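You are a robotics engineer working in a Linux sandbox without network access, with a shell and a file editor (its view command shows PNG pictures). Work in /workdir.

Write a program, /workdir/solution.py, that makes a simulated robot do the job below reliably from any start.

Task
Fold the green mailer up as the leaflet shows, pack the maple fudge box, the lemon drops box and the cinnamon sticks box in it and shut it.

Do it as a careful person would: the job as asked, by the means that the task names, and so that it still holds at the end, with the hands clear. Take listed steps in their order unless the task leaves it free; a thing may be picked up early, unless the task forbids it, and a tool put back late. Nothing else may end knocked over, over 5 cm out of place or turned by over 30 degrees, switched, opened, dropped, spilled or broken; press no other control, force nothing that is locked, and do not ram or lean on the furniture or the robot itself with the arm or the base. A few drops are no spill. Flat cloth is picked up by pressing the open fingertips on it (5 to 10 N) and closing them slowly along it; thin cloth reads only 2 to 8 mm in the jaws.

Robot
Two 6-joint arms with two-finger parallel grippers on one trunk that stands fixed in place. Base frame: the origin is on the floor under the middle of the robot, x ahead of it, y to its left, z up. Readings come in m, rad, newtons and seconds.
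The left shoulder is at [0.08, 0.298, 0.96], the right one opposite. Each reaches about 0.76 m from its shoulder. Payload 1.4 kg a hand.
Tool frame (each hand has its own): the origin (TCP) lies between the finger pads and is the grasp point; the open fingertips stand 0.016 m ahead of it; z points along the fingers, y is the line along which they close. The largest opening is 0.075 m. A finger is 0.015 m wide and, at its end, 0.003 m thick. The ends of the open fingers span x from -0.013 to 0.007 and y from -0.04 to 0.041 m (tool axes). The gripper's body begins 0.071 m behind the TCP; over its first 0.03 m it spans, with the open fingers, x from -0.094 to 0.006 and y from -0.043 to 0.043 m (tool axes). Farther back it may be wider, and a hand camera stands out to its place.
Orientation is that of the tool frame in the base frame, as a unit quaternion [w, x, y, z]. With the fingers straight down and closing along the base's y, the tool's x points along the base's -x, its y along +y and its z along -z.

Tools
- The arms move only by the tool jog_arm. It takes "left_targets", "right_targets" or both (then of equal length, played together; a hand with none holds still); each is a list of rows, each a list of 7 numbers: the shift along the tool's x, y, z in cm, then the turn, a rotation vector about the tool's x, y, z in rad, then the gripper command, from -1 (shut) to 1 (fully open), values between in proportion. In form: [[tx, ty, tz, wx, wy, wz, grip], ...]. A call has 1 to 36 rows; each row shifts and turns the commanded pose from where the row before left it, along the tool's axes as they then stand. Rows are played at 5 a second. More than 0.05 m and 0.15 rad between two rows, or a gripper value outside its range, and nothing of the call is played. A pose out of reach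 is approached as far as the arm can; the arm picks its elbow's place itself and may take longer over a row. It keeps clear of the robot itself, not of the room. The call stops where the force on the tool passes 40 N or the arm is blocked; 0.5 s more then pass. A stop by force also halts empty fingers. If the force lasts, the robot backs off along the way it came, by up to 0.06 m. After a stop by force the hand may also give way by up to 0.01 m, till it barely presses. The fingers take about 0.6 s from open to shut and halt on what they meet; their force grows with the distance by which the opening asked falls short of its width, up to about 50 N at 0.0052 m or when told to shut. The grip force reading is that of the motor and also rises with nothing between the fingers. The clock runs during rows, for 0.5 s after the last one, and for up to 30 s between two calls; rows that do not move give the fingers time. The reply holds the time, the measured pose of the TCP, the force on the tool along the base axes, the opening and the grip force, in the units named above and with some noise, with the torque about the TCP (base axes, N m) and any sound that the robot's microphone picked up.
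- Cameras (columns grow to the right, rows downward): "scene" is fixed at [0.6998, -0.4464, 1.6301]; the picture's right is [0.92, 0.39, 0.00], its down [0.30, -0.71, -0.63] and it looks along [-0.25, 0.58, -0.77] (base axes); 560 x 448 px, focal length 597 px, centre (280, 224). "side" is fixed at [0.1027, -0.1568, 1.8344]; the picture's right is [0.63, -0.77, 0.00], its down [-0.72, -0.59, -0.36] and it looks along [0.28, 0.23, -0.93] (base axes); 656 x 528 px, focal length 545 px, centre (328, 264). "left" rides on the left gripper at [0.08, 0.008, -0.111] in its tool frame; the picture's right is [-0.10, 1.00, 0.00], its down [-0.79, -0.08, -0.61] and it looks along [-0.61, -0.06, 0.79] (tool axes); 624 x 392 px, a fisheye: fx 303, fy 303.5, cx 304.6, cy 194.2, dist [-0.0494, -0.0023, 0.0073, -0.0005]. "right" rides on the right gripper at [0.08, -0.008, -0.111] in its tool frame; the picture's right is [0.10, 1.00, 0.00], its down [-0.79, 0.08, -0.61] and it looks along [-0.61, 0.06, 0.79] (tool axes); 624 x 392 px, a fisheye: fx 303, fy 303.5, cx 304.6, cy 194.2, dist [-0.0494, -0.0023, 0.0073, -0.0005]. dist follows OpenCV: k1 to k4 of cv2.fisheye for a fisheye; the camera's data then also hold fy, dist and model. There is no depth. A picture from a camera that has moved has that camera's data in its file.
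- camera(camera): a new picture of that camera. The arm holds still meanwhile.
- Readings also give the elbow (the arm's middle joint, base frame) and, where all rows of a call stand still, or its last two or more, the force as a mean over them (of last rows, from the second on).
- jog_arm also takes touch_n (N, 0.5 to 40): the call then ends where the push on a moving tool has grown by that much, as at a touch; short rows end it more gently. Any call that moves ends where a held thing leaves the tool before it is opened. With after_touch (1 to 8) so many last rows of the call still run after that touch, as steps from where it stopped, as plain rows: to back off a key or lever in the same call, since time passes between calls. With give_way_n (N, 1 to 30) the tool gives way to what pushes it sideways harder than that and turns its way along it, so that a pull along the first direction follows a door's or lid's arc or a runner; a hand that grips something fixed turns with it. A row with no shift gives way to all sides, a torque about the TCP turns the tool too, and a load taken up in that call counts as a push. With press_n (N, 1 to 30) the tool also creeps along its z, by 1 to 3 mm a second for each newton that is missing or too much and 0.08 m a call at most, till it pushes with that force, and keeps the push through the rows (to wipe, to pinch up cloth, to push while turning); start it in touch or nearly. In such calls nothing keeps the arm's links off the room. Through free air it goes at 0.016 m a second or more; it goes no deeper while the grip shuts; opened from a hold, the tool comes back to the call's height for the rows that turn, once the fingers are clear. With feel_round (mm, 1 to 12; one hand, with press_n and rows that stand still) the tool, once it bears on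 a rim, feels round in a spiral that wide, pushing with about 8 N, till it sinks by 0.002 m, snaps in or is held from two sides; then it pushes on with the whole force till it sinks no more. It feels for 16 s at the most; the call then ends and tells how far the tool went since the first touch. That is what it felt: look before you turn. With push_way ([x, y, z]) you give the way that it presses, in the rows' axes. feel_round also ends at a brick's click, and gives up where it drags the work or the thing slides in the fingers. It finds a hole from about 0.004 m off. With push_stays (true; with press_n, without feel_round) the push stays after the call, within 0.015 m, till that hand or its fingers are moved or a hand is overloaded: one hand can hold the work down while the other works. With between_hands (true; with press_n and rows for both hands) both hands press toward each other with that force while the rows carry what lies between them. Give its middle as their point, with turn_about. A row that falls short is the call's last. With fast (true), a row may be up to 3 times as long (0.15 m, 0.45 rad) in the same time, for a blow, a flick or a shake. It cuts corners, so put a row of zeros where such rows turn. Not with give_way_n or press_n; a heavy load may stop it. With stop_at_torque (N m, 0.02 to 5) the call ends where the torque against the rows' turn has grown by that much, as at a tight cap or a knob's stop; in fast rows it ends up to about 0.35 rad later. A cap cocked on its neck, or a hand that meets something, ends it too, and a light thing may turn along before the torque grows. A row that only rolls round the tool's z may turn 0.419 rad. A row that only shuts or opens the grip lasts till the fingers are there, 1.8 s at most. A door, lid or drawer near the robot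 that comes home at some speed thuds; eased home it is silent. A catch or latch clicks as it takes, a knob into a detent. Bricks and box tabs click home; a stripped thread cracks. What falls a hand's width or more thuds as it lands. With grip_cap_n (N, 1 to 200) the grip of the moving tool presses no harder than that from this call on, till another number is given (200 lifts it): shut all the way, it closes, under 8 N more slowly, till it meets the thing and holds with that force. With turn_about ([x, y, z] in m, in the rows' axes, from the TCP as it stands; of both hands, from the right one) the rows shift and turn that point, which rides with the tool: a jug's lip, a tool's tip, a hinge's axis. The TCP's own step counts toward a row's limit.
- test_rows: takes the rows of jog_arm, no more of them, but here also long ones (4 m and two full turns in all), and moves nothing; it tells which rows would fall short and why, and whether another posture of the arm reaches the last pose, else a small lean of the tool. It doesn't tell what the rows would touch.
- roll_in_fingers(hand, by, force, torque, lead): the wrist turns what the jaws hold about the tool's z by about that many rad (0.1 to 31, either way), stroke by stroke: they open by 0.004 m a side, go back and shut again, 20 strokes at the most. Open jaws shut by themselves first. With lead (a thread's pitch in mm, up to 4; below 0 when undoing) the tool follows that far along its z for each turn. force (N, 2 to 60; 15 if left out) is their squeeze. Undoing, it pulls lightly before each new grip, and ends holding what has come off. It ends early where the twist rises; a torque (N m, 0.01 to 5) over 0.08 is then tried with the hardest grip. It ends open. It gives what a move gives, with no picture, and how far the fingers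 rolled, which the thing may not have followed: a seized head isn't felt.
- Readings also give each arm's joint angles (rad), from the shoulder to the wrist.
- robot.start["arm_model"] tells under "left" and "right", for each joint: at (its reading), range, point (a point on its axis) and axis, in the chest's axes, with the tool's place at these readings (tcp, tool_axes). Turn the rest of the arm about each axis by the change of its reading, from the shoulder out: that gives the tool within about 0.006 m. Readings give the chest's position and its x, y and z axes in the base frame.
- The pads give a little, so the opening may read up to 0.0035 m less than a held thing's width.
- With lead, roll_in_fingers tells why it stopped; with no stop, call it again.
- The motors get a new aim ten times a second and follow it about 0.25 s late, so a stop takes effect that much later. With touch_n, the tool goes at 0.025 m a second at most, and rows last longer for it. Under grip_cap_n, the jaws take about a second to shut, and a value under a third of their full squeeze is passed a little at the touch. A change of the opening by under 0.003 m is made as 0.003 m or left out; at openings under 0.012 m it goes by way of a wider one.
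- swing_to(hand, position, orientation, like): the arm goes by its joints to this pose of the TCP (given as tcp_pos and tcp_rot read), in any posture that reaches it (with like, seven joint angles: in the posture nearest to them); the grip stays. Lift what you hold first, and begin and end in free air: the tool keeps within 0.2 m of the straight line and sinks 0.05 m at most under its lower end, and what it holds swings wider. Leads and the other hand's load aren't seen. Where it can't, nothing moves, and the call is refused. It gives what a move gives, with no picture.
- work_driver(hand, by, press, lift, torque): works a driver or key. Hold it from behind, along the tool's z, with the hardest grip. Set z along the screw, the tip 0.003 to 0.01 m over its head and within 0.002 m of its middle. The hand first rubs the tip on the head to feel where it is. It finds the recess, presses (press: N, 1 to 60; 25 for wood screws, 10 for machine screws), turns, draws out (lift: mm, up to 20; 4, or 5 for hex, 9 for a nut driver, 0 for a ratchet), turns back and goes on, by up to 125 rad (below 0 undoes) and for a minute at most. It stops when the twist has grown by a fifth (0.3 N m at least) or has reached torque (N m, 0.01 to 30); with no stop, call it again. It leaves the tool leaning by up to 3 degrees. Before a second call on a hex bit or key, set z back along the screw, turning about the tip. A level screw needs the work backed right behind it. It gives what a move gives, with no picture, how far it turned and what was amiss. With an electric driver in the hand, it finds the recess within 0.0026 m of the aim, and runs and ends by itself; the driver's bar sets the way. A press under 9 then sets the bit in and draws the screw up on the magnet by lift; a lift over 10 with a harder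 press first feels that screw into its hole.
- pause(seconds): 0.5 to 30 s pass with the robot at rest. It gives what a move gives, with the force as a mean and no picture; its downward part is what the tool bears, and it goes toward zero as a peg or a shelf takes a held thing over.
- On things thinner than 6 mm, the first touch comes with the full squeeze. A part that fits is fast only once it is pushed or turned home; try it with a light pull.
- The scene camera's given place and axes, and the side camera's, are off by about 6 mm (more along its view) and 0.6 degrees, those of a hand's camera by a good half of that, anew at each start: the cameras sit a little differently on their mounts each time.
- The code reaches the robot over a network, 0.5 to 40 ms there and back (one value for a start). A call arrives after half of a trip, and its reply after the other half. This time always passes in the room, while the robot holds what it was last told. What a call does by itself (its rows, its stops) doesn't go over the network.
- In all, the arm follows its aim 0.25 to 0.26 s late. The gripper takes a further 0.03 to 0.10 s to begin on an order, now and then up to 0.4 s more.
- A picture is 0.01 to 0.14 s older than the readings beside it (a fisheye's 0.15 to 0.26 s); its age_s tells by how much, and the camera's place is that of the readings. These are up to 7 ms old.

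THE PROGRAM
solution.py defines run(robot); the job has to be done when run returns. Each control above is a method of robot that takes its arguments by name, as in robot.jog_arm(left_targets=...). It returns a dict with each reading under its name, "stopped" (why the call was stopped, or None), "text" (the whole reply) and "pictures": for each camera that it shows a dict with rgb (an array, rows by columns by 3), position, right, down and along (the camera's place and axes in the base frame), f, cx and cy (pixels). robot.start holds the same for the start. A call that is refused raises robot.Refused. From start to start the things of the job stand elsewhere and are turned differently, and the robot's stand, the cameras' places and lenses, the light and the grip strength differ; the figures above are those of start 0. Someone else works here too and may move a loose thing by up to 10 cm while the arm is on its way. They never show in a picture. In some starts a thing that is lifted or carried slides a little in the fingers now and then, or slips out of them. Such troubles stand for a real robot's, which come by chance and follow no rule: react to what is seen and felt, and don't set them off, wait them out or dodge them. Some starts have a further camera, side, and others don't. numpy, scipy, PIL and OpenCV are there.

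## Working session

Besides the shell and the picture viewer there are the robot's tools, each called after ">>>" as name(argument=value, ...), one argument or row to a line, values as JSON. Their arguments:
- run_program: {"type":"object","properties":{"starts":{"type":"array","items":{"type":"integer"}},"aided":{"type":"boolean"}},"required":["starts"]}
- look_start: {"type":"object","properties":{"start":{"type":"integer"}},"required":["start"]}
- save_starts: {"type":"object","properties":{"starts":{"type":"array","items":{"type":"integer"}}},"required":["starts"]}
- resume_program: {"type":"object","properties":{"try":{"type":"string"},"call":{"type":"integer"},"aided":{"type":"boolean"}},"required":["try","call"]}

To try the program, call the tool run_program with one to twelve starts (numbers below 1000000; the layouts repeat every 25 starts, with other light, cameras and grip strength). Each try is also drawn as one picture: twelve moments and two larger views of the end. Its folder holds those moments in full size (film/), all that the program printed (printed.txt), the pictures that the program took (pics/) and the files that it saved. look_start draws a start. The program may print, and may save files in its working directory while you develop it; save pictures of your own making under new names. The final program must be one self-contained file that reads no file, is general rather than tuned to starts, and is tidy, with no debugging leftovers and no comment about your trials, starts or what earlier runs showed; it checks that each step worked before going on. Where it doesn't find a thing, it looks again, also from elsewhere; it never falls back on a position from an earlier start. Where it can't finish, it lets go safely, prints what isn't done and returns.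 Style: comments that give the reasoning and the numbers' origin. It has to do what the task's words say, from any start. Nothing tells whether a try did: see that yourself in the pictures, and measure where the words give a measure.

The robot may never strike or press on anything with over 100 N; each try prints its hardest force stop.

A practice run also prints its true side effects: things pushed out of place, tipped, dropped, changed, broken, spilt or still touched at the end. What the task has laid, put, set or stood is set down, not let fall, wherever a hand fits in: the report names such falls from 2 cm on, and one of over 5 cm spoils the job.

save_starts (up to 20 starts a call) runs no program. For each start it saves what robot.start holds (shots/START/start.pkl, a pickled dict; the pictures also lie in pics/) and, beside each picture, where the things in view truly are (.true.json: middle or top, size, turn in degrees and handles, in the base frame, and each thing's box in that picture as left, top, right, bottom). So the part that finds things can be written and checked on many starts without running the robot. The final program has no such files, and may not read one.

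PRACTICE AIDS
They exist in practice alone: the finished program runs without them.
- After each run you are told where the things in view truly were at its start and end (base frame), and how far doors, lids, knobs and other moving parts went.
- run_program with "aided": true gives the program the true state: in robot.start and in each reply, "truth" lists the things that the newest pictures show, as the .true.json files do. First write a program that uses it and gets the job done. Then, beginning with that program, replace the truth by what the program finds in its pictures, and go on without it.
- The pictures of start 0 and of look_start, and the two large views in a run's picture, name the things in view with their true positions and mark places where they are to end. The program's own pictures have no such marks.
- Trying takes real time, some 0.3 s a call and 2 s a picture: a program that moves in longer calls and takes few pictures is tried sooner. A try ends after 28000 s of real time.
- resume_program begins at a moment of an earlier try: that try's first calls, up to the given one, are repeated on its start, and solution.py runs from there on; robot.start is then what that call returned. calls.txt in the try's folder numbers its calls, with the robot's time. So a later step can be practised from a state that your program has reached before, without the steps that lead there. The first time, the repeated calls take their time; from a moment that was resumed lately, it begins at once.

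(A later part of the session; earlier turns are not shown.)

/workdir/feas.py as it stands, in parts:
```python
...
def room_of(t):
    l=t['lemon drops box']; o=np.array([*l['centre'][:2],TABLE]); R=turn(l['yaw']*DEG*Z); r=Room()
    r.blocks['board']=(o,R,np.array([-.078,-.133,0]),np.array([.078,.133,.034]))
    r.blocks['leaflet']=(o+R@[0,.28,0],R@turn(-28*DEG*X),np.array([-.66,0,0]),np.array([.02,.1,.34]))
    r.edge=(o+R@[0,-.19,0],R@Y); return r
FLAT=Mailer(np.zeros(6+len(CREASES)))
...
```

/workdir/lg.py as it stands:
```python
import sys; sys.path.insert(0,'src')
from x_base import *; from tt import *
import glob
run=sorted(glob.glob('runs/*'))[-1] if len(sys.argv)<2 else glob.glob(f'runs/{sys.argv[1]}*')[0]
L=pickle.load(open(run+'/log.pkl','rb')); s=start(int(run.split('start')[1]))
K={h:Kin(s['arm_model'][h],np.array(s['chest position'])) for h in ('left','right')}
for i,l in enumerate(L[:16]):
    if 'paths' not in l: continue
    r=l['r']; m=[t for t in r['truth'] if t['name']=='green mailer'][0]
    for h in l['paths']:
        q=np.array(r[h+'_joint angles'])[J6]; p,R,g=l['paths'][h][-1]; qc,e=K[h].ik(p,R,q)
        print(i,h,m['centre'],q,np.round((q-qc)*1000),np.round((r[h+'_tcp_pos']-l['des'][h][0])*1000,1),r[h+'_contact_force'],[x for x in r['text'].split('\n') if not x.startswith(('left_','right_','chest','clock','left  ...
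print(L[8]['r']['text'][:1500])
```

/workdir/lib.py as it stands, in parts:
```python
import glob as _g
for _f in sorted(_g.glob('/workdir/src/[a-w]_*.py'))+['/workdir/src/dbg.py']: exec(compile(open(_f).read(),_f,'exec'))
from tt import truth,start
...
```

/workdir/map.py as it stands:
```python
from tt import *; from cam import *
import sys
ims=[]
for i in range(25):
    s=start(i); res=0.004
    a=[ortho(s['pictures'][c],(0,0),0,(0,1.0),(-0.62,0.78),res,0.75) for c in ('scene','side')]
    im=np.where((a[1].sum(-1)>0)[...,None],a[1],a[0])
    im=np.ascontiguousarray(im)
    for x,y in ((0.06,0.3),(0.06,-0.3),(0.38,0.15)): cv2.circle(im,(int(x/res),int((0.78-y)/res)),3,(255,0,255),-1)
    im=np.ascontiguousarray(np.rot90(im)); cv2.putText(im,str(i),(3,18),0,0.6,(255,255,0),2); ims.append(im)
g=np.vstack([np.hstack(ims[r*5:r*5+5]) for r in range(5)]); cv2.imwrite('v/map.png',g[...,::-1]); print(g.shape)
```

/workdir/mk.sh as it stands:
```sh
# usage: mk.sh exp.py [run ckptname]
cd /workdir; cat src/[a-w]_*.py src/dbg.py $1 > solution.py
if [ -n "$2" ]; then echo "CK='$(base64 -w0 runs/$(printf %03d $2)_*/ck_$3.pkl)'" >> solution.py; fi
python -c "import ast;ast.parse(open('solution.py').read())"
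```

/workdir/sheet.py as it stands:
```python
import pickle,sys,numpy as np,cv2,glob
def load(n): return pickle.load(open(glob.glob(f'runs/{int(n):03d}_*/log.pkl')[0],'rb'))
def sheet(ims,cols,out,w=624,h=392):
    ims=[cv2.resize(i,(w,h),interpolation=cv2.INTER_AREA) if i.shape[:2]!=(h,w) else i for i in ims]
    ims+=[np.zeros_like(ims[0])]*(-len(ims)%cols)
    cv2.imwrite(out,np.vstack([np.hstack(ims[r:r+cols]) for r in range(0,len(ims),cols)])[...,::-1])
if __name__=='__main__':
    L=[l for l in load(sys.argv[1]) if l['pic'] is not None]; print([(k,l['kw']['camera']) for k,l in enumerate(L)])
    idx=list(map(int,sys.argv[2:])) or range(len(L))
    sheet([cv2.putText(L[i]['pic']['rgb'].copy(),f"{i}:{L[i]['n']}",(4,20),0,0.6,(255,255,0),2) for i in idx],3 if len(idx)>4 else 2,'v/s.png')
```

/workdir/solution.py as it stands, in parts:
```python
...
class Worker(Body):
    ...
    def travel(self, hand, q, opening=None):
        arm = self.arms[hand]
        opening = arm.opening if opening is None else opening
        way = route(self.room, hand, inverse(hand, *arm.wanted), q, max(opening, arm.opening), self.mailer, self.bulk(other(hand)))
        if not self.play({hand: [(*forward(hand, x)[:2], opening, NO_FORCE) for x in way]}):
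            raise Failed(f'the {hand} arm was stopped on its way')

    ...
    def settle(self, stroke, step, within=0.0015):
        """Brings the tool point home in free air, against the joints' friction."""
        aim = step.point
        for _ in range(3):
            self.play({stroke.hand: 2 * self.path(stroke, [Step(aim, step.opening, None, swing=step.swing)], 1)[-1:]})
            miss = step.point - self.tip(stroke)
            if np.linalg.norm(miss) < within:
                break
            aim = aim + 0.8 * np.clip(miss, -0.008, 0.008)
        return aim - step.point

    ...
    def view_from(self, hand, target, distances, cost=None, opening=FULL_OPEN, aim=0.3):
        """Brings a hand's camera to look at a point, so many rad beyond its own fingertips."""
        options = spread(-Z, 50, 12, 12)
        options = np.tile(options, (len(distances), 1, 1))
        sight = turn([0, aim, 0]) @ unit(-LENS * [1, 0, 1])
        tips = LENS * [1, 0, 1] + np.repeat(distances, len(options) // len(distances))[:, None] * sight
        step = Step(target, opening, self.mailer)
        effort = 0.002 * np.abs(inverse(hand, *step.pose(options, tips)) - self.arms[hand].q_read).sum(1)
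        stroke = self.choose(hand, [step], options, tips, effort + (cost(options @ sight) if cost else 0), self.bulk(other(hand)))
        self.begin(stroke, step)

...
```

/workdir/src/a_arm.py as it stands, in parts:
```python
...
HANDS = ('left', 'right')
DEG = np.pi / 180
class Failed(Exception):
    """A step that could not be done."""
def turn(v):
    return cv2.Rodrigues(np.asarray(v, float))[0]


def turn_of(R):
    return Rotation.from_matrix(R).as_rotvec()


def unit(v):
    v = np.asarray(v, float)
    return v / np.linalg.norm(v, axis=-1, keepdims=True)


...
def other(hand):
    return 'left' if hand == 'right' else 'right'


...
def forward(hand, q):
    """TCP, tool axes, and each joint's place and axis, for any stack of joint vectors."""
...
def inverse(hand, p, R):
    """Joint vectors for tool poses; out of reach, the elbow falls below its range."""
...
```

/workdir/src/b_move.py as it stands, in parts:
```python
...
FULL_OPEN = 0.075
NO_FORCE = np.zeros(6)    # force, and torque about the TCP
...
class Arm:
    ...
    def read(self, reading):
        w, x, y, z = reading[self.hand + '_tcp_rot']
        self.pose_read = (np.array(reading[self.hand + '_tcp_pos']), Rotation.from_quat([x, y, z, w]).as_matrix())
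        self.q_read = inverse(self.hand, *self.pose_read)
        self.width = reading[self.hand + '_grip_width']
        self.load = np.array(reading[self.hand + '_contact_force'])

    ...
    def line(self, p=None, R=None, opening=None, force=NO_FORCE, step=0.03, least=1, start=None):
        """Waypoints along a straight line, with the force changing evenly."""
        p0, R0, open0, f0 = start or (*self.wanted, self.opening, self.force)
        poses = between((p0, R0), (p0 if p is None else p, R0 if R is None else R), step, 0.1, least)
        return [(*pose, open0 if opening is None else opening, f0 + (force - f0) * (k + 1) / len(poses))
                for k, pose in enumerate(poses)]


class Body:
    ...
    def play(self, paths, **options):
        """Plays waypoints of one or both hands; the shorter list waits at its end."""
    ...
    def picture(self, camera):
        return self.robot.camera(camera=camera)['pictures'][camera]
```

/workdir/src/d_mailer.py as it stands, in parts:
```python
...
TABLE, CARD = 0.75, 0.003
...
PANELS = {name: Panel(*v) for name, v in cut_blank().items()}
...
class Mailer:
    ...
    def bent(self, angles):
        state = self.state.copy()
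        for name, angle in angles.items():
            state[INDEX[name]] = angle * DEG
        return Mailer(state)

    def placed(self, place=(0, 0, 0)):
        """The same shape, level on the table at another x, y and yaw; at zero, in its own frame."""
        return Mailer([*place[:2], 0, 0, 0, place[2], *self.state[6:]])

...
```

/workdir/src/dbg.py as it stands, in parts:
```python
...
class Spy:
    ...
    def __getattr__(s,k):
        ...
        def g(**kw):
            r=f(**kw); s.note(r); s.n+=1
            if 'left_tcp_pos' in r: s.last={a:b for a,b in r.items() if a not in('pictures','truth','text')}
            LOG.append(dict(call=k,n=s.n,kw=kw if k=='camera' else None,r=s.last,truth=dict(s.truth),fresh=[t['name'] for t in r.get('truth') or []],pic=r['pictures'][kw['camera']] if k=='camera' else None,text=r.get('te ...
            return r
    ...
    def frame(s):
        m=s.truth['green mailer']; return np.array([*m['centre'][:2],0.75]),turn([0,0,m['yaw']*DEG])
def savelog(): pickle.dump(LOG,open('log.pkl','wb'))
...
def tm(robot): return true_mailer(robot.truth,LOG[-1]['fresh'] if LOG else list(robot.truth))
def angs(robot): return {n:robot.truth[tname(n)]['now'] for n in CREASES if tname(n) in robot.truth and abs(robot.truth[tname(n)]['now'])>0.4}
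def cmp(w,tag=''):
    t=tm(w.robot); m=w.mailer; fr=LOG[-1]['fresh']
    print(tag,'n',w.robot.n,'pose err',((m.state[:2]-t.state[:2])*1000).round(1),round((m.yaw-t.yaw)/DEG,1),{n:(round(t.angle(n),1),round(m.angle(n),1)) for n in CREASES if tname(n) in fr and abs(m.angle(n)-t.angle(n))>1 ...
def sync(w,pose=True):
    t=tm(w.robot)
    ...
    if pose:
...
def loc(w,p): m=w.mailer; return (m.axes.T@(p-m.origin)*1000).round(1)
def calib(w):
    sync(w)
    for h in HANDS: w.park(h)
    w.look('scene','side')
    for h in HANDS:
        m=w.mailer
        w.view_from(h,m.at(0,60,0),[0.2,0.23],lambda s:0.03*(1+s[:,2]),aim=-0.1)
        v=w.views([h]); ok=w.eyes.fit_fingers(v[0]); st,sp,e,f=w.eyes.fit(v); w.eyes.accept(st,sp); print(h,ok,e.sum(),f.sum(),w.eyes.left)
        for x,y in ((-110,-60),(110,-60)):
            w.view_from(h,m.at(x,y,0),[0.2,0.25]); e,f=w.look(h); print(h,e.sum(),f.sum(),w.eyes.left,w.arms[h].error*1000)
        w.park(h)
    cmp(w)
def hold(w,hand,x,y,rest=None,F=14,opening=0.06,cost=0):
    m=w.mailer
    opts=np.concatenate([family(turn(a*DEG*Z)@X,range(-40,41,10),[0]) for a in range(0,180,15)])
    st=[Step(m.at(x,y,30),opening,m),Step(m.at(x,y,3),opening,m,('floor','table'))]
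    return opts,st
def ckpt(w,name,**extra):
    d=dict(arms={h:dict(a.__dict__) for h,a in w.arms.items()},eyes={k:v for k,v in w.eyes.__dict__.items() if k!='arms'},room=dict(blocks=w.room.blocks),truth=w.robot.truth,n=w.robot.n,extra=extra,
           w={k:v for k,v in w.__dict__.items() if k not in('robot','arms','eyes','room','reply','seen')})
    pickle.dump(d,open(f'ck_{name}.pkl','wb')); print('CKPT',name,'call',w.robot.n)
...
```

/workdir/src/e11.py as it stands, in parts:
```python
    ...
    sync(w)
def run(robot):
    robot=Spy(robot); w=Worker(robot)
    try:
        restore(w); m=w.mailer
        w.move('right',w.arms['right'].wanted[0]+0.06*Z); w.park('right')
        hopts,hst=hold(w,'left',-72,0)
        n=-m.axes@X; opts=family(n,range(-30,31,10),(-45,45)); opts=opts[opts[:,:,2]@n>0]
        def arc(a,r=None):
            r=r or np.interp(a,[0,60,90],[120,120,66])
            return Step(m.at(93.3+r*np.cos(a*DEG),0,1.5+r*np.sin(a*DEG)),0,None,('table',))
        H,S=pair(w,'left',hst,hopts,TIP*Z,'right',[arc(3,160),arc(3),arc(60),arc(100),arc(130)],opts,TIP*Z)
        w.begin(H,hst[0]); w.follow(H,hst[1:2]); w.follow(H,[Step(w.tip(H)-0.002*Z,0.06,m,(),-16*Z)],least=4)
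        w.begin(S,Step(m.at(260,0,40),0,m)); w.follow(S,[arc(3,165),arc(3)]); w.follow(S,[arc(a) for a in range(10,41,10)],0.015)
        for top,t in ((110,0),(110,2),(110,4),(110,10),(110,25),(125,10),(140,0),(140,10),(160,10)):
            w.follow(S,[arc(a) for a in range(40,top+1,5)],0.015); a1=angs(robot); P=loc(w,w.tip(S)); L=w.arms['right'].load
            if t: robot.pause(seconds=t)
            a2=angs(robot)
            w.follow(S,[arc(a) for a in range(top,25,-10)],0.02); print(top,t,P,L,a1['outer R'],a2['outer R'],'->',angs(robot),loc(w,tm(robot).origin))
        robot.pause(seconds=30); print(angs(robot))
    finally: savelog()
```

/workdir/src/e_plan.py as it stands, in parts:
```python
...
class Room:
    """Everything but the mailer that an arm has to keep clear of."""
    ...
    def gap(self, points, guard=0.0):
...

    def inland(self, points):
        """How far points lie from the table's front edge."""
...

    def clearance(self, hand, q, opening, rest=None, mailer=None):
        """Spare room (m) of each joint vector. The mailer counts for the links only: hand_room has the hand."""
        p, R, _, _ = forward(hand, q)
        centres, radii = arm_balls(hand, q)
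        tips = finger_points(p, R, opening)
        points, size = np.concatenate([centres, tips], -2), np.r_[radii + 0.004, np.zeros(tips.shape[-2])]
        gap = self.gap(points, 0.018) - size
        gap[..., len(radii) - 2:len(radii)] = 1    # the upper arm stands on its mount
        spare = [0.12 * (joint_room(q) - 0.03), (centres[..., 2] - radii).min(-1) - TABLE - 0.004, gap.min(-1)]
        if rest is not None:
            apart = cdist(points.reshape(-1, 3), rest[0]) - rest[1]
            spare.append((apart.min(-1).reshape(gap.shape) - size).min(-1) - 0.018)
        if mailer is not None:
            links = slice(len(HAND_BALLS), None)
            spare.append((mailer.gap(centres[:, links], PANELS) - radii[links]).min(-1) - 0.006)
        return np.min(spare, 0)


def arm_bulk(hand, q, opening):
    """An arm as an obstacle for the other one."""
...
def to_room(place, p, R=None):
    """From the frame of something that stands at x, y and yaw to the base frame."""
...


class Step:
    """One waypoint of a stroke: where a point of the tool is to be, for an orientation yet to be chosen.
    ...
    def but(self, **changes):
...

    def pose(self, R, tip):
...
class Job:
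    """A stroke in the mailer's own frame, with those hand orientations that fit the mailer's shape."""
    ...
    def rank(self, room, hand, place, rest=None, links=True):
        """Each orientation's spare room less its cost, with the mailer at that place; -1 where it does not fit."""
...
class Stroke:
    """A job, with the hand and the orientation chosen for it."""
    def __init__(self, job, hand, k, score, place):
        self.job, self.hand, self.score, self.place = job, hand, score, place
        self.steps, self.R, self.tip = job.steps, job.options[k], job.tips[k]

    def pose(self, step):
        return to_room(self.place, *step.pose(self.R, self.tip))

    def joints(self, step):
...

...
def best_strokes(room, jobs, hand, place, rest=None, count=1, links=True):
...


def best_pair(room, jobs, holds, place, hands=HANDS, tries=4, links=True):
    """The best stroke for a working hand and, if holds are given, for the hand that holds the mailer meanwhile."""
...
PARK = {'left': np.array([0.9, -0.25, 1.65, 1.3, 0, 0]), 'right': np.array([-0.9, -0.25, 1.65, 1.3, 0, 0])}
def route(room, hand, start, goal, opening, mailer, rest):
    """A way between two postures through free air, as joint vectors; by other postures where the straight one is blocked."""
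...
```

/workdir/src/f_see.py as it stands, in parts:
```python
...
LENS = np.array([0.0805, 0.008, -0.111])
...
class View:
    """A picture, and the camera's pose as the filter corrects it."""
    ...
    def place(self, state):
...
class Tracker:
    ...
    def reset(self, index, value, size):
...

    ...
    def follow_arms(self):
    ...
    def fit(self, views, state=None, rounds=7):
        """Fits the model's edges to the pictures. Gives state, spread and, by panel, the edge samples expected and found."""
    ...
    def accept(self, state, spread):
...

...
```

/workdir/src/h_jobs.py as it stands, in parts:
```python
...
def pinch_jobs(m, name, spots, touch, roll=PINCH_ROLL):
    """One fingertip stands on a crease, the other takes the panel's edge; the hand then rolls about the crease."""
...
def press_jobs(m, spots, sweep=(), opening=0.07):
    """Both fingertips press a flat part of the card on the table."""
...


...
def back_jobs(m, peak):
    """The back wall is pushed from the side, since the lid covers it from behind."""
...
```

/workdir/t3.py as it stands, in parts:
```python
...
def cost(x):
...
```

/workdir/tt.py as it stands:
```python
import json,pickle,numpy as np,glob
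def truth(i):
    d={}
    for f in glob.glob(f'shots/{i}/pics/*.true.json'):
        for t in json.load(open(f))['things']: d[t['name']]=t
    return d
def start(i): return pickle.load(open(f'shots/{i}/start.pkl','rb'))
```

```bash
cd /workdir; mkdir -p old; mv an?.py t?.py lg.py map.py old/; mv src/e[0-9]*.py src/e11_body.txt src/e_common.txt src/x_* old/
cat > src/g_act.py <<'EOF'


# ------------------------------------------------------------------ acting
class Worker(Body):
    def __init__(self, robot):
        super().__init__(robot)
        self.room, self.eyes = Room(), Tracker(self.arms)
        self.cameras = list(robot.start['pictures'])

    @property
    def mailer(self):
        return self.eyes.mailer

    def bulk(self, hand):
        return arm_bulk(hand, self.arms[hand].joints(), self.arms[hand].width)

    def travel(self, hand, q, opening=None):
        arm = self.arms[hand]
        opening = arm.opening if opening is None else opening
        way = route(self.room, hand, inverse(hand, *arm.wanted), q, max(opening, arm.opening), self.mailer, self.bulk(other(hand)))
        if not self.play({hand: [(*forward(hand, x)[:2], opening, NO_FORCE) for x in way]}):
            raise Failed(f'the {hand} arm was stopped on its way')

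    def park(self, hand):
        if np.abs(self.arms[hand].q_read - PARK[hand]).max() > 0.2:
            self.travel(hand, PARK[hand])

    def begin(self, stroke):
        """Brings the hand to the first step of a stroke; the other arm makes way if it has to."""
        hand, first = stroke.hand, stroke.steps[0]
        rest = self.bulk(other(hand))
        if not self.arms[other(hand)].force.any() and min(
                self.room.clearance(hand, stroke.joints(step), step.opening, rest) for step in stroke.steps) < min(stroke.score, 0.01):
            self.park(other(hand))
        self.travel(hand, stroke.joints(first), first.opening)

    def path(self, stroke, steps, pace, least=1):
        arm, path, axes = self.arms[stroke.hand], [], turn(stroke.place[2] * Z)
        for step in steps:
            p, R = stroke.pose(step)
            force = axes @ step.force
            wrench = np.r_[force, np.cross(to_room(stroke.place, step.point) - p, force) + axes @ step.torque]
            path += arm.line(p + stroke.shift, R, 0.0 if step.shut else step.opening, wrench, pace, least, path[-1] if path else None)
        return path

    def follow(self, stroke, steps, pace=0.008, least=1, **options):
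        return self.play({stroke.hand: self.path(stroke, steps, pace, least)}, **options)

    def miss(self, stroke, step):
        """How far the stroke's tool point is from where a step has it, in the base frame."""
        tip = stroke.tip * [1, step.opening / 2, 1]
        (p0, R0), (p1, R1) = self.arms[stroke.hand].pose(), stroke.pose(step)
        return p1 + R1 @ tip - p0 - R0 @ tip

    def settle(self, stroke, step, within=0.0015):
        """Brings the tool point home in free air, against the joints' friction."""
        for _ in range(3):
            path = self.path(stroke, [step], 0.008)
            self.play({stroke.hand: path + path[-1:]})
            miss = self.miss(stroke, step)
            if np.linalg.norm(miss) < within:
                break
            stroke.shift = stroke.shift + 0.8 * np.clip(miss, -0.008, 0.008)

    def views(self, cameras):
        if set(cameras) & set(HANDS):
            self.robot.pause(seconds=0.5)    # a hand camera's picture is up to 0.26 s old
        self.eyes.follow_arms()
        return [View(name, self.picture(name), self.arms) for name in cameras if name in self.cameras]

    def look(self, *cameras):
        self.seen = self.views(cameras)
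        state, spread, expected, found = self.eyes.fit(self.seen)
        self.eyes.accept(state, spread)
        return expected, found

    def view_from(self, hand, target, distances, cost=None, opening=FULL_OPEN, aim=0.3):
        """Brings a hand's camera to look at a point, so many rad beyond its own fingertips."""
        options = spread(-Z, 50, 12, 12)
        options = np.tile(options, (len(distances), 1, 1))
        sight = turn([0, aim, 0]) @ unit(-LENS * [1, 0, 1])
        tips = LENS * [1, 0, 1] + np.repeat(distances, len(options) // len(distances))[:, None] * sight
        step = Step(target, opening, self.mailer)
        effort = 0.001 * np.abs(inverse(hand, *step.pose(options, tips)) - self.arms[hand].q_read).sum(1)
        job = Job([step], options, tips, effort + (cost(options @ sight) if cost else 0))
        strokes = best_strokes(self.room, [job], hand, np.zeros(3), self.bulk(other(hand)), links=False)
        if not strokes:
            raise Failed(f'the {hand} hand has no room to look')
        self.begin(strokes[0])

    def hold(self, stroke, force=16):
        above, down = stroke.steps
        self.begin(stroke)
        self.follow(stroke, [down.but(force=0 * Z, point=down.point - 0.002 * Z)])
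        stroke.shift = stroke.shift - self.miss(stroke, down)
        self.follow(stroke, [down.but(force=-force * Z)], least=4)

    def let_go(self, stroke):
        above, down = stroke.steps
        self.follow(stroke, [down.but(force=0 * Z), above], least=2)

    def pinch(self, stroke, press=18):
        above, flat, *rolled, away = stroke.steps
        hinge = unit(turn_of(rolled[-1].swing))
        self.begin(stroke)
        self.look(stroke.hand)
        stroke.place = self.mailer.place
        wide = flat.but(opening=FULL_OPEN, force=0 * Z)
        self.settle(stroke, wide.but(point=flat.point + 0.008 * Z))
        self.follow(stroke, [wide.but(point=flat.point - 0.003 * Z)], 0.003)
        self.note('touch', stroke, wide)
        stroke.shift = -self.miss(stroke, wide)
        # the outer tip has to stay on the table while the jaws shut, hence the torque
        self.follow(stroke, [wide.but(force=-press * Z, torque=-0.35 * hinge)], least=4)
        self.follow(stroke, [wide.but(force=-press * Z, torque=-0.35 * hinge, shut=True)], least=7, grip_cap_n=9)
        width = self.arms[stroke.hand].width
        self.note('shut', stroke, wide.but(opening=width))
        stroke.shift = -self.miss(stroke, wide.but(opening=width))
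        top = np.linalg.norm(turn_of(rolled[-1].swing))
        arc = [flat.but(opening=width, shut=True, swing=turn(a * hinge), force=-press * Z, torque=0.1 * hinge)
               for a in np.r_[np.arange(2, 16, 2) * DEG, np.linspace(16 * DEG, top, 12)]]
        self.follow(stroke, arc)
        self.robot.pause(seconds=4)
        self.note('rolled', stroke, arc[-1])
        self.follow(stroke, [wide.but(swing=arc[-1].swing)], least=3, grip_cap_n=200)
        self.follow(stroke, [away])
        self.note('away', stroke, away)

    def note(self, *a):
        pass
EOF
python - <<'EOF'
import re
s=open('/workdir/src/e_plan.py').read()
s=s.replace("""job.steps, job.options[k], job.tips[k]
""","""job.steps, job.options[k], job.tips[k]
        self.shift = np.zeros(3)    # corrects for where the arm was found to be
""")
open('/workdir/src/e_plan.py','w').write(s)
s=open('/workdir/src/dbg.py').read()
a=s.index('def hold(w'); b=s.index('def ckpt')
s=s[:a]+'''def _note(w,tag,stroke,step):
    A=w.arms[stroke.hand]; ax=turn(stroke.place[2]*Z); t=tm(w.robot); m=w.mailer
    print(f'{w.robot.n} {tag}: off',(-ax.T@w.miss(stroke,step)*1000).round(1),'w',round(A.width*1000,1),'F',(ax.T@A.load).round(0),angs(w.robot),'moved',np.r_[loc(w,t.origin)[:2],(t.yaw-m.yaw)/DEG].round(0),w.reply.get('sound') or w.reply.get('sounds') or '')
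Worker.note=_note
def aid_room(w):
    l=w.robot.truth['lemon drops box']; o=np.array([*l['centre'][:2],TABLE]); R=turn(l['yaw']*DEG*Z); r=w.room
    r.blocks['board']=(o,R,np.array([-.078,-.133,0]),np.array([.078,.133,.034]))
    r.blocks['leaflet']=(o+R@[0,.28,0],R@turn(-28*DEG*X),np.array([-.66,0,0]),np.array([.02,.1,.34]))
    r.edge=(o+R@[0,-.19,0],R@Y)
def pick(w,jobs,holds=None,hands=HANDS):
    s,a,b=best_pair(w.room,jobs,holds,w.mailer.place,hands)
    print('pick',round(s*1000,1),[len(j.options) for j in jobs],*[(x.hand,x.R[:,2].round(2),x.R[:,0].round(2),(x.steps[1].point*1000).round(0)[:2]) for x in (a,b) if x])
    if a is None: raise Failed('no stroke')
    return a,b
def trace(w,S,steps,pace=0.008,tag='s',**k):
    for i,s in enumerate(steps):
        w.follow(S,[s],pace,**k); w.note(f'{tag}{i}',S,s)
def snap(w,*c):
    for n in c or ('scene',): w.picture(n)
'''+s[b:]
s=s.replace("room=dict(blocks=w.room.blocks)","room=dict(w.room.__dict__)")
s=s.replace("def calib(w):\n    sync(w)","def calib(w):\n    sync(w); aid_room(w)").replace("lambda s:0.03*(1+s[:,2])","lambda s:0.015*(1+s[:,2])")
s+='''def run(robot):
    robot=Spy(robot); w=Worker(robot)
    try: main(w)
    except Failed as e: print('FAILED',e)
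    finally: savelog()
'''
open('/workdir/src/dbg.py','w').write(s)
EOF
python - <<'EOF'
import pickle
L=pickle.load(open('/workdir/runs/020_start4/log.pkl','rb'))
print(L[10]['r'].keys()); print(L[10]['text']); print(len(L[10]['fresh']), L[10]['fresh'])
EOF
```

```text
dict_keys(['stopped', 'clock', 'left_tcp_pos', 'left_tcp_rot', 'left_contact_force', 'left_torque', 'left_grip_width', 'left_grip_force', 'left_joint angles', 'left_elbow', 'right_tcp_pos', 'right_tcp_rot', 'right_contact_force', 'right_torque', 'right_grip_width', 'right_grip_force', 'right_joint angles', 'right_elbow', "right joints allow a turn about the tool's z of", 'chest position', 'chest axes'])
rip_force: 38.2
right_joint angles: [-0.133, 0.592, 0.0, 1.937, 0.415, 0.784, -0.035]
right_elbow: [0.226, -0.322, 1.179]
right joints allow a turn about the tool's z of: [2.094, -2.094]
chest position: [-0.0002, -0.0001, 0.9598]
chest axes: [[1.0, 0.0, 0.0002], [0.0, 1.0, 0.0], [-0.0002, 0.0, 1.0]]
16 ['green mailer', 'maple fudge box', 'green mailer inside', 'lemon drops box', 'cinnamon sticks box', 'green mailer right wall top', 'green mailer right outer wall', 'green mailer right inner wall', 'green mailer left outer wall', 'green mailer left front ear', 'green mailer left wall top', 'green mailer left back ear', 'green mailer right front ear', 'green mailer front wall', 'green mailer right back ear', 'green mailer back wall']
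```

```bash
cd /workdir; cat >> src/h_jobs.py <<'EOF'
EOF
python - <<'EOF'
s=open('/workdir/src/e_plan.py').read()
s=s.replace("""    def clearance(self""","""    def fits(self, mailer, places):
        \"\"\"Spare room (m) of the mailer at each place: off everything else, its floor on the table.\"\"\"
        own = mailer.placed()
        rims, floor = (np.array([to_room(place, own.rims(names)[::3]) for place in places]) for names in (PANELS, ['floor']))
        return np.minimum(self.gap(rims).min(-1) - 0.008, self.inland(floor).min(-1))

    def clearance(self""")
open('/workdir/src/e_plan.py','w').write(s)
s=open('/workdir/src/g_act.py').read()
s=s.replace("""    def pinch(self""","""    def drag(self, goal, holds, force=14):
        \"\"\"Slides the mailer under two fingertips, as far toward a place as one hand gets in one go.\"\"\"
        start, best = self.mailer.place, (-1,)
        for share in (1, 0.7, 0.4):
            places = start + share * (goal - start) * np.linspace(0, 1, 4)[:, None]
            for job, hand in itertools.product(holds, HANDS):
                score = np.min([job.rank(self.room, hand, place) for place in places], 0)
                if score.max(initial=-1) > best[0]:
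                    best = score.max(), Stroke(job, hand, score.argmax(), score.max(), start)
            if best[0] > 0:
                break
        else:
            raise Failed('no hand can slide the mailer')
        stroke, goal = best[1], places[-1]
        self.park(other(stroke.hand))
        self.hold(stroke, force)
        arm, down = self.arms[stroke.hand], stroke.steps[1].but(force=-force * Z)
        first = arm.pose()[1]
        self.note('held', stroke, down)
        for k in range(3):
            path, aim = [], stroke.place + (goal - start)
            for place in np.linspace(stroke.place, aim, 2 + int(np.abs((goal - start) * [1, 1, 0.15]).max() / 0.006))[1:]:
                stroke.place = place
                path += self.path(stroke, [down], 1)[-1:]
            self.play({stroke.hand: path + path[-1:]})
            self.note('slid', stroke, down)
            p, R = arm.pose()
            line = R[:, 1] * [1, 1, 0]
            yaw = places[0, 2] + np.arctan2(np.cross(first[:, 1], line)[2], first[:, 1] @ line)
            start = np.r_[(p + R @ stroke.tip - to_room([0, 0, yaw], down.point))[:2], yaw]
            print('  at', start, goal)
            if np.abs((goal - start) * [1, 1, 0.15]).max() < 0.006:
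                break
        stroke.place, stroke.shift = start, stroke.shift * Z
        self.follow(stroke, [down], least=2)
        for k, value, size in zip((0, 1, 5), start, (0.008, 0.008, 0.06)):
            self.eyes.reset(k, value, size)
        self.let_go(stroke)
        self.note('let go', stroke, stroke.steps[0])

    def pinch(self""")
open('/workdir/src/g_act.py','w').write(s)
EOF
cat > t1.py <<'EOF'
from feas import *
m=FLAT
PB=pinch_jobs(m,'back',[(-108,55),(108,55)],('back ear L','back ear R','wing L','wing R','outer L','outer R','table','back'))
BK=back_jobs(m.bent({'back':22}),145)
sw=[m.bent({'back':a}) for a in (90,120,145)]
HS=press_jobs(m,[(-140,0),(140,0),(-200,0),(200,0)],sw)
print([len(j.options) for j in PB+BK+HS])
for i in (4,8,0):
    t=truth(i); r=room_of(t); c=t['green mailer']; p0=np.array([*c['centre'][:2],c['yaw']*DEG])
    P=np.array([[x,y,a*DEG] for x in np.arange(.26,.46,.03) for y in p0[1]+np.arange(-.15,.16,.03) for a in range(-120,-29,15)])
    P=P[r.fits(m,P)>0]; print(i,p0,len(P))
    out=[]
    for p in P:
        a=best_pair(r,PB,None,p)
        b=best_pair(r,BK,HS,p,tries=2) if a[0]>0 else (-1,)
        out.append((min(a[0],b[0]),a[0],b[0],p))
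    print(sum(o[1]>0 for o in out),sum(o[0]>0 for o in out))
    for o in sorted(out,key=lambda o:-o[0])[:5]: print(np.round(np.array(o[:3])*1000,1),o[3][:2],o[3][2]/DEG)
EOF
time python t1.py
```

```text
Traceback (most recent call last):
  File "/workdir/t1.py", line 1, in <module>
    from feas import *
  File "/workdir/feas.py", line 1, in <module>
    from lib import *
  File "/workdir/lib.py", line 3, in <module>
    from tt import truth,start
ModuleNotFoundError: No module named 'tt'

real	0m0.752s
user	0m0.731s
sys	0m0.080s
```

```bash
cd /workdir; mv old/tt.py .; time python t1.py
```

```text
[6, 6, 15, 17, 19, 19, 112, 112]
4 [ 0.417 -0.141 -1.396] 196
196 120
[2.8 8.8 2.8] [ 0.32  -0.201] -90.0
[2.8 8.8 2.8] [ 0.32  -0.201] -75.0
[2.8 8.8 2.8] [ 0.32  -0.171] -105.0
[2.8 8.8 2.8] [ 0.32  -0.171] -90.0
[2.8 8.8 2.8] [ 0.32  -0.171] -75.0
8 [ 0.401  0.186 -0.768] 111
111 40
[2.3 8.8 2.3] [0.35  0.126] -75.0
[2.2 8.8 2.2] [0.32  0.276] -119.99999999999999
[2.2 8.8 2.2] [0.32  0.306] -119.99999999999999
[2.1 8.8 2.1] [0.32  0.156] -75.0
[1.8 8.8 1.8] [0.26  0.246] -75.0
0 [ 0.325  0.269 -0.628] 94
94 16
[2.2 8.8 2.2] [0.32  0.269] -119.99999999999999
[2.2 8.8 2.2] [0.32  0.299] -119.99999999999999
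[2.2 8.8 2.2] [0.32  0.329] -119.99999999999999
[2.2 8.8 2.2] [0.35  0.299] -119.99999999999999
[1.8 8.8 1.8] [0.26  0.299] -75.0
real	0m41.372s
user	0m38.897s
sys	0m2.638s
```

```bash
cd /workdir; cat > src/e12.py <<'EOF'
BT=('back ear L','back ear R','wing L','wing R','outer L','outer R','table','back')
def main(w):
    calib(w); ckpt(w,'cal')
    w.drag(np.array([0.33,-0.17,-90*DEG]),press_jobs(w.mailer.placed(),[(0,0)]))
    cmp(w,'dragged'); w.look('scene','side'); cmp(w,'seen'); sync(w); ckpt(w,'drag')
    m=w.mailer.placed()
    S,_=pick(w,pinch_jobs(m,'back',[(-108,55),(108,55)],BT))
    w.pinch(S); sync(w); snap(w); ckpt(w,'pinched')
    m=w.mailer.placed()
    S,H=pick(w,back_jobs(m,145),press_jobs(m,[(-140,0),(140,0),(-200,0),(200,0)],[m.bent({'back':a}) for a in (90,120,145)]))
    w.park(S.hand); w.hold(H); w.begin(S); w.look(S.hand); S.place=w.mailer.place
    for i,s in enumerate(S.steps[1:-2]):
        w.follow(S,[s]); w.note(f's{i}',S,s)
        if i in(2,4,6,8): snap(w)
    w.robot.pause(seconds=5); trace(w,S,S.steps[-2:]); snap(w,'scene','side')
EOF
sh mk.sh src/e12.py
```

```text
(no output)
```

>>> run_program(
  starts=[4],
  aided=true,
)

```text
start 4: the program ran to its end; ended at 137 s after 70 calls; force stops 0; side effects: gift mailer right roll is still touched; gift mailer right inner is still touched; picture: runs/021_start4/film.png
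truly, at the start (base frame, m): green mailer middle [0.417, -0.141, 0.751], turned -80.0 degrees; maple fudge box middle [0.342, -0.53, 0.774], turned -90.0 degrees; green mailer inside top [0.421, -0.141, 0.753], turned -80.0 degrees; lemon drops box middle [0.43, -0.53, 0.774], turned -90.0 degrees; cinnamon sticks box middle [0.518, -0.53, 0.774], turned -90.0 degrees; green mailer left front ear middle [0.308, -0.043, 0.751], turned to -0.0 degrees (shut 90.0, open 0.0); green mailer right front ear middle [0.347, -0.27, 0.751], turned to -0.0 degrees (shut 90.0, open 0.0); green mailer left wall top middle [0.388, 0.024, 0.751], turned to 0.0 degrees (shut 90.0, open 0.0); green mailer left outer wall middle [0.395, -0.014, 0.751], turned to -0.0 degrees (shut 90.0, open 0.0); green mailer left inner wall middle [0.382, 0.062, 0.751], turned to 0.0 degrees (shut 90.0, open 0.0); green mailer front wall middle [0.327, -0.157, 0.751], turned to 0.0 degrees (shut 90.0, open 0.0); green mailer right outer wall middle [0.439, -0.268, 0.751], turned to -0.0 degrees (shut 90.0, open 0.0); green mailer right wall top middle [0.446, -0.307, 0.751], turned to 0.0 degrees (shut 90.0, open 0.0); green mailer right inner wall middle [0.452, -0.344, 0.751], turned to 0.0 degrees (shut 90.0, open 0.0); green mailer left back ear middle [0.487, -0.012, 0.751], turned to 0.0 degrees (shut 90.0, open 0.0); green mailer back wall middle [0.508, -0.126, 0.751], turned to -0.0 degrees (shut 90.0, open 0.0)
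truly, at the end (base frame, m): green mailer middle [0.311, -0.175, 0.752], turned -78.0 degrees; maple fudge box middle [0.342, -0.53, 0.774], turned -90.0 degrees; green mailer inside top [0.315, -0.174, 0.753], turned -78.0 degrees; lemon drops box middle [0.43, -0.53, 0.774], turned -90.0 degrees; cinnamon sticks box middle [0.518, -0.53, 0.774], turned -90.0 degrees; green mailer right inner wall middle [0.355, -0.376, 0.751], turned to 0.7 degrees (shut 90.0, open 0.0); green mailer right wall top middle [0.346, -0.339, 0.751], turned to -0.7 degrees (shut 90.0, open 0.0); green mailer right outer wall middle [0.338, -0.301, 0.751], turned to -0.0 degrees (shut 90.0, open 0.0); green mailer right front ear middle [0.247, -0.307, 0.752], turned to 1.3 degrees (shut 90.0, open 0.0); green mailer left back ear middle [0.373, -0.044, 0.762], turned to 0.8 degrees (shut 90.0, open 0.0); green mailer right back ear middle [0.422, -0.269, 0.764], turned to 4.9 degrees (shut 90.0, open 0.0); green mailer left lid wing middle [0.46, -0.032, 0.789], turned to 0.1 degrees (shut 90.0, open 0.0); green mailer left inner wall middle [0.267, 0.026, 0.752], turned to -0.3 degrees (shut 90.0, open 0.0); green mailer left wall top middle [0.275, -0.011, 0.752], turned to -0.1 degrees (shut 90.0, open 0.0); green mailer left outer wall middle [0.283, -0.049, 0.752], turned to 0.2 degrees (shut 90.0, open 0.0); presents board middle [0.43, -0.53, 0.758], turned -90.0 degrees
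truly, parts that move: green mailer left front ear turns from 90 (shut) to 0 (open) degrees: -0 at the start, -0 to -0 on the way, 0 at the end; green mailer right front ear turns from 90 (shut) to 0 (open) degrees: -0 at the start, -0 to 7 on the way, 1.3 at the end; green mailer left wall top turns from 90 (shut) to 0 (open) degrees: 0 at the start, -0.1 to 0 on the way, -0.1 at the end; green mailer left outer wall turns from 90 (shut) to 0 (open) degrees: -0 at the start, -0.7 to 0.2 on the way, 0.2 at the end; green mailer left inner wall turns from 90 (shut) to 0 (open) degrees: 0 at the start, -0.3 to 0 on the way, -0.3 at the end; green mailer front wall turns from 90 (shut) to 0 (open) degrees: 0 at the start, 0 to 0.2 on the way, 0.1 at the end; green mailer right outer wall turns from 90 (shut) to 0 (open) degrees: -0 at the start, -0 to 7.6 on the way, -0 at the end; green mailer right wall top turns from 90 (shut) to 0 (open) degrees: 0 at the start, -0.7 to 0.3 on the way, -0.7 at the end
. 0.] 
Stopped: stopped in row 19 (right hand): the arm was blocked; the commanded pose is now the measured one
43 rolled: off [2.8 7.1 0.6] w 63.4 F [ 1. -0.  2.] {'back': 44.9, 'back ear R': 15.8} moved [0. 1. 0.] 
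45 away: off [ 0.6 -3.7 -3.9] w 75.0 F [-2.  3. -3.] {'back': 18.0, 'back ear R': 3.8} moved [-3. -3. -1.] 
CKPT pinched call 46
pick 2.8 [14, 17] ('left', array([ 0.89,  0.08, -0.44]), array([ 0.07, -1.  , -0.03]), array([-165.,  118.])) ('right', array([ 0.,  0., -1.]), array([-0.71, -0.71,  0.  ]), array([200.,   0.]))
53 s0: off [-0.1  9.4  6.6] w 0.0 F [-2. -4.  5.] {'back': 18.0, 'back ear R': 3.8} moved [-0. -0.  0.] 
54 s1: off [-11.   13.8   2. ] w 0.0 F [-5. -5.  3.] {'back': 15.0, 'wing L': -1.5, 'outer L': -0.7, 'front ear R': 0.9, 'back ear R': 3.8, 'outer R': 1.0} moved [ 3.  9. -3.] 
55 s2: off [-12.   21.9  -5.7] w 0.0 F [-2.  8. -3.] {'back': 20.0, 'back ear L': 2.8, 'wing L': -0.8, 'front ear R': 0.9, 'back ear R': 3.8} moved [ 4.  8. -2.] 
57 s3: off [-15.2  29.   -5.2] w 0.0 F [-2.  8. -3.] {'back': 23.6, 'back ear L': 3.4, 'wing L': -1.2, 'front ear R': 2.0, 'back ear R': 3.8, 'outer R': 2.1} moved [ 3.  4. -2.] 
58 s4: off [-18.2  37.7  -3.8] w 0.0 F [-3.  9.  0.] {'back': 27.1, 'back ear L': 4.4, 'wing L': -1.3, 'front ear R': 2.8, 'back ear R': 3.8, 'outer R': 3.0} moved [ 4.  0. -1.] 
60 s5: off [-21.6  47.6  -2.3] w 0.0 F [-6. 10. -3.] {'back': 30.7, 'back ear L': 5.7, 'wing L': -1.3, 'front ear R': 2.6, 'back ear R': 3.8, 'outer R': 2.8, 'inner R': 0.5} moved [ 4. -4.  0.] 
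61 s6: off [-23.7  55.5  -0.8] w 0.0 F [-6. 10. -3.] {'back': 33.6, 'back ear L': 7.4, 'wing L': -1.3, 'front ear R': 1.8, 'back ear R': 3.8, 'outer R': 1.9, 'inner R': 0.5} moved [ 4. -6.  1.] 
63 s7: off [-25.2  63.2   1.5] w 0.0 F [-8. 10. -2.] {'back': 36.2, 'back ear L': 8.8, 'wing L': -1.2, 'front ear R': 1.4, 'back ear R': 3.8, 'inner R': 0.5} moved [  5. -10.   2.] 
64 s8: off [-26.2  69.    7.6] w 0.0 F [-14.   6.   6.] {'back': 34.3, 'back ear L': 8.4, 'front ear R': 1.3, 'back ear R': 3.8, 'top R': -0.5, 'inner R': 0.6} moved [  8. -14.   3.] 
67 s0: off [-19.4  42.5   0.3] w 0.0 F [-10.  -3.   3.] {'back': 18.1, 'lid': -3.7, 'wing L': 4.3, 'front ear R': 7.0, 'back ear R': 6.0, 'outer R': 7.6, 'top R': -0.5, 'inner R': 0.6} moved [  9. -14.   3.] 
68 s1: off [-1.4  4.7 -0.6] w 0.0 F [ 3.  4. -4.] {'back': 18.1, 'lid': -3.7, 'back ear L': 0.8, 'front ear R': 1.3, 'back ear R': 4.9, 'top R': -0.7, 'inner R': 0.7} moved [  6. -30.   7.]
```

```bash
cd /workdir; head -32 runs/021_start4/printed.txt | cut -c1-260; python sheet.py 21 10 11 12 14 16 17 >/dev/null
```

```text
left True 141 141 0.20609479151438492
left 84 84 0.2214403604293822 [-17.403   5.996 -19.55   -4.044  51.903  42.424]
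left 96 96 0.19095999863511437 [-12.972   2.15  -10.713   4.559  50.14   23.842]
right True 125 125 0.1832400658087181
right 123 123 0.18161027750778502 [-1.871 -0.272 -9.184 -8.872  1.417 11.767]
right 99 98 0.2922975583283849 [ 1.18  -2.669 -9.026  4.238  6.809 24.777]
 n 24 pose err [-0.3  0. ] 0.0 {}
CKPT cal call 24
27 held: off [1.5 0.5 1.1] w 69.9 F [-0. -1. 16.] {} moved [ 0.  0. -0.] 
28 slid: off [-8.5 51.1  2.8] w 69.9 F [-3.  7.  8.] {} moved [ 10. -33.  -2.] 
  at [ 0.381 -0.161 -1.549] [ 0.33  -0.17  -1.571]
29 slid: off [-3.9 49.   2.6] w 69.9 F [-1.  7.  7.] {} moved [ 15. -77.  -3.] 
  at [ 0.328 -0.176 -1.58 ] [ 0.33  -0.17  -1.571]
31 let go: off [1.  1.7 2.2] w 70.1 F [-0. -1. -4.] {} moved [-7. 15.  7.] 
dragged n 31 pose err [-15.1  -6.7] -6.9 {}
seen n 33 pose err [-0.8  0.2] -0.0 {}
CKPT drag call 33
pick 8.8 [6, 6] ('right', array([ 0.14, -0.04, -0.99]), array([-0.99, -0.01, -0.14]), array([108.,  55.]))
39 touch: off [ 0.3 -0.6  1.7] w 75.0 F [ 1. -1.  5.] {} moved [-0.  0. -0.] 
41 shut: off [ 1.7  2.2 -0.3] w 69.0 F [-1.  1. 22.] {} moved [0. 1. 0.] 
Stopped: stopped in row 19 (right hand): the arm was blocked; the commanded pose is now the measured one
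43 rolled: off [2.8 7.1 0.6] w 63.4 F [ 1. -0.  2.] {'back': 44.9, 'back ear R': 15.8} moved [0. 1. 0.] 
45 away: off [ 0.6 -3.7 -3.9] w 75.0 F [-2.  3. -3.] {'back': 18.0, 'back ear R': 3.8} moved [-3. -3. -1.] 
CKPT pinched call 46
pick 2.8 [14, 17] ('left', array([ 0.89,  0.08, -0.44]), array([ 0.07, -1.  , -0.03]), array([-165.,  118.])) ('right', array([ 0.,  0., -1.]), array([-0.71, -0.71,  0.  ]), array([200.,   0.]))
53 s0: off [-0.1  9.4  6.6] w 0.0 F [-2. -4.  5.] {'back': 18.0, 'back ear R': 3.8} moved [-0. -0.  0.] 
54 s1: off [-11.   13.8   2. ] w 0.0 F [-5. -5.  3.] {'back': 15.0, 'wing L': -1.5, 'outer L': -0.7, 'front ear R': 0.9, 'back ear R': 3.8, 'outer R': 1.0} moved [ 3.  9. -3.] 
55 s2: off [-12.   21.9  -5.7] w 0.0 F [-2.  8. -3.] {'back': 20.0, 'back ear L': 2.8, 'wing L': -0.8, 'front ear R': 0.9, 'back ear R': 3.8} moved [ 4.  8. -2.] 
57 s3: off [-15.2  29.   -5.2] w 0.0 F [-2.  8. -3.] {'back': 23.6, 'back ear L': 3.4, 'wing L': -1.2, 'front ear R': 2.0, 'back ear R': 3.8, 'outer R': 2.1} moved [ 3.  4. -2.] 
58 s4: off [-18.2  37.7  -3.8] w 0.0 F [-3.  9.  0.] {'back': 27.1, 'back ear L': 4.4, 'wing L': -1.3, 'front ear R': 2.8, 'back ear R': 3.8, 'outer R': 3.0} moved [ 4.  0. -1.] 
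60 s5: off [-21.6  47.6  -2.3] w 0.0 F [-6. 10. -3.] {'back': 30.7, 'back ear L': 5.7, 'wing L': -1.3, 'front ear R': 2.6, 'back ear R': 3.8, 'outer R': 2.8, 'inner R': 0.5} moved [ 4. -4.  0.] 
61 s6: off [-23.7  55.5  -0.8] w 0.0 F [-6. 10. -3.] {'back': 33.6, 'back ear L': 7.4, 'wing L': -1.3, 'front ear R': 1.8, 'back ear R': 3.8, 'outer R': 1.9, 'inner R': 0.5} moved [ 4. -6.  1.] 
```

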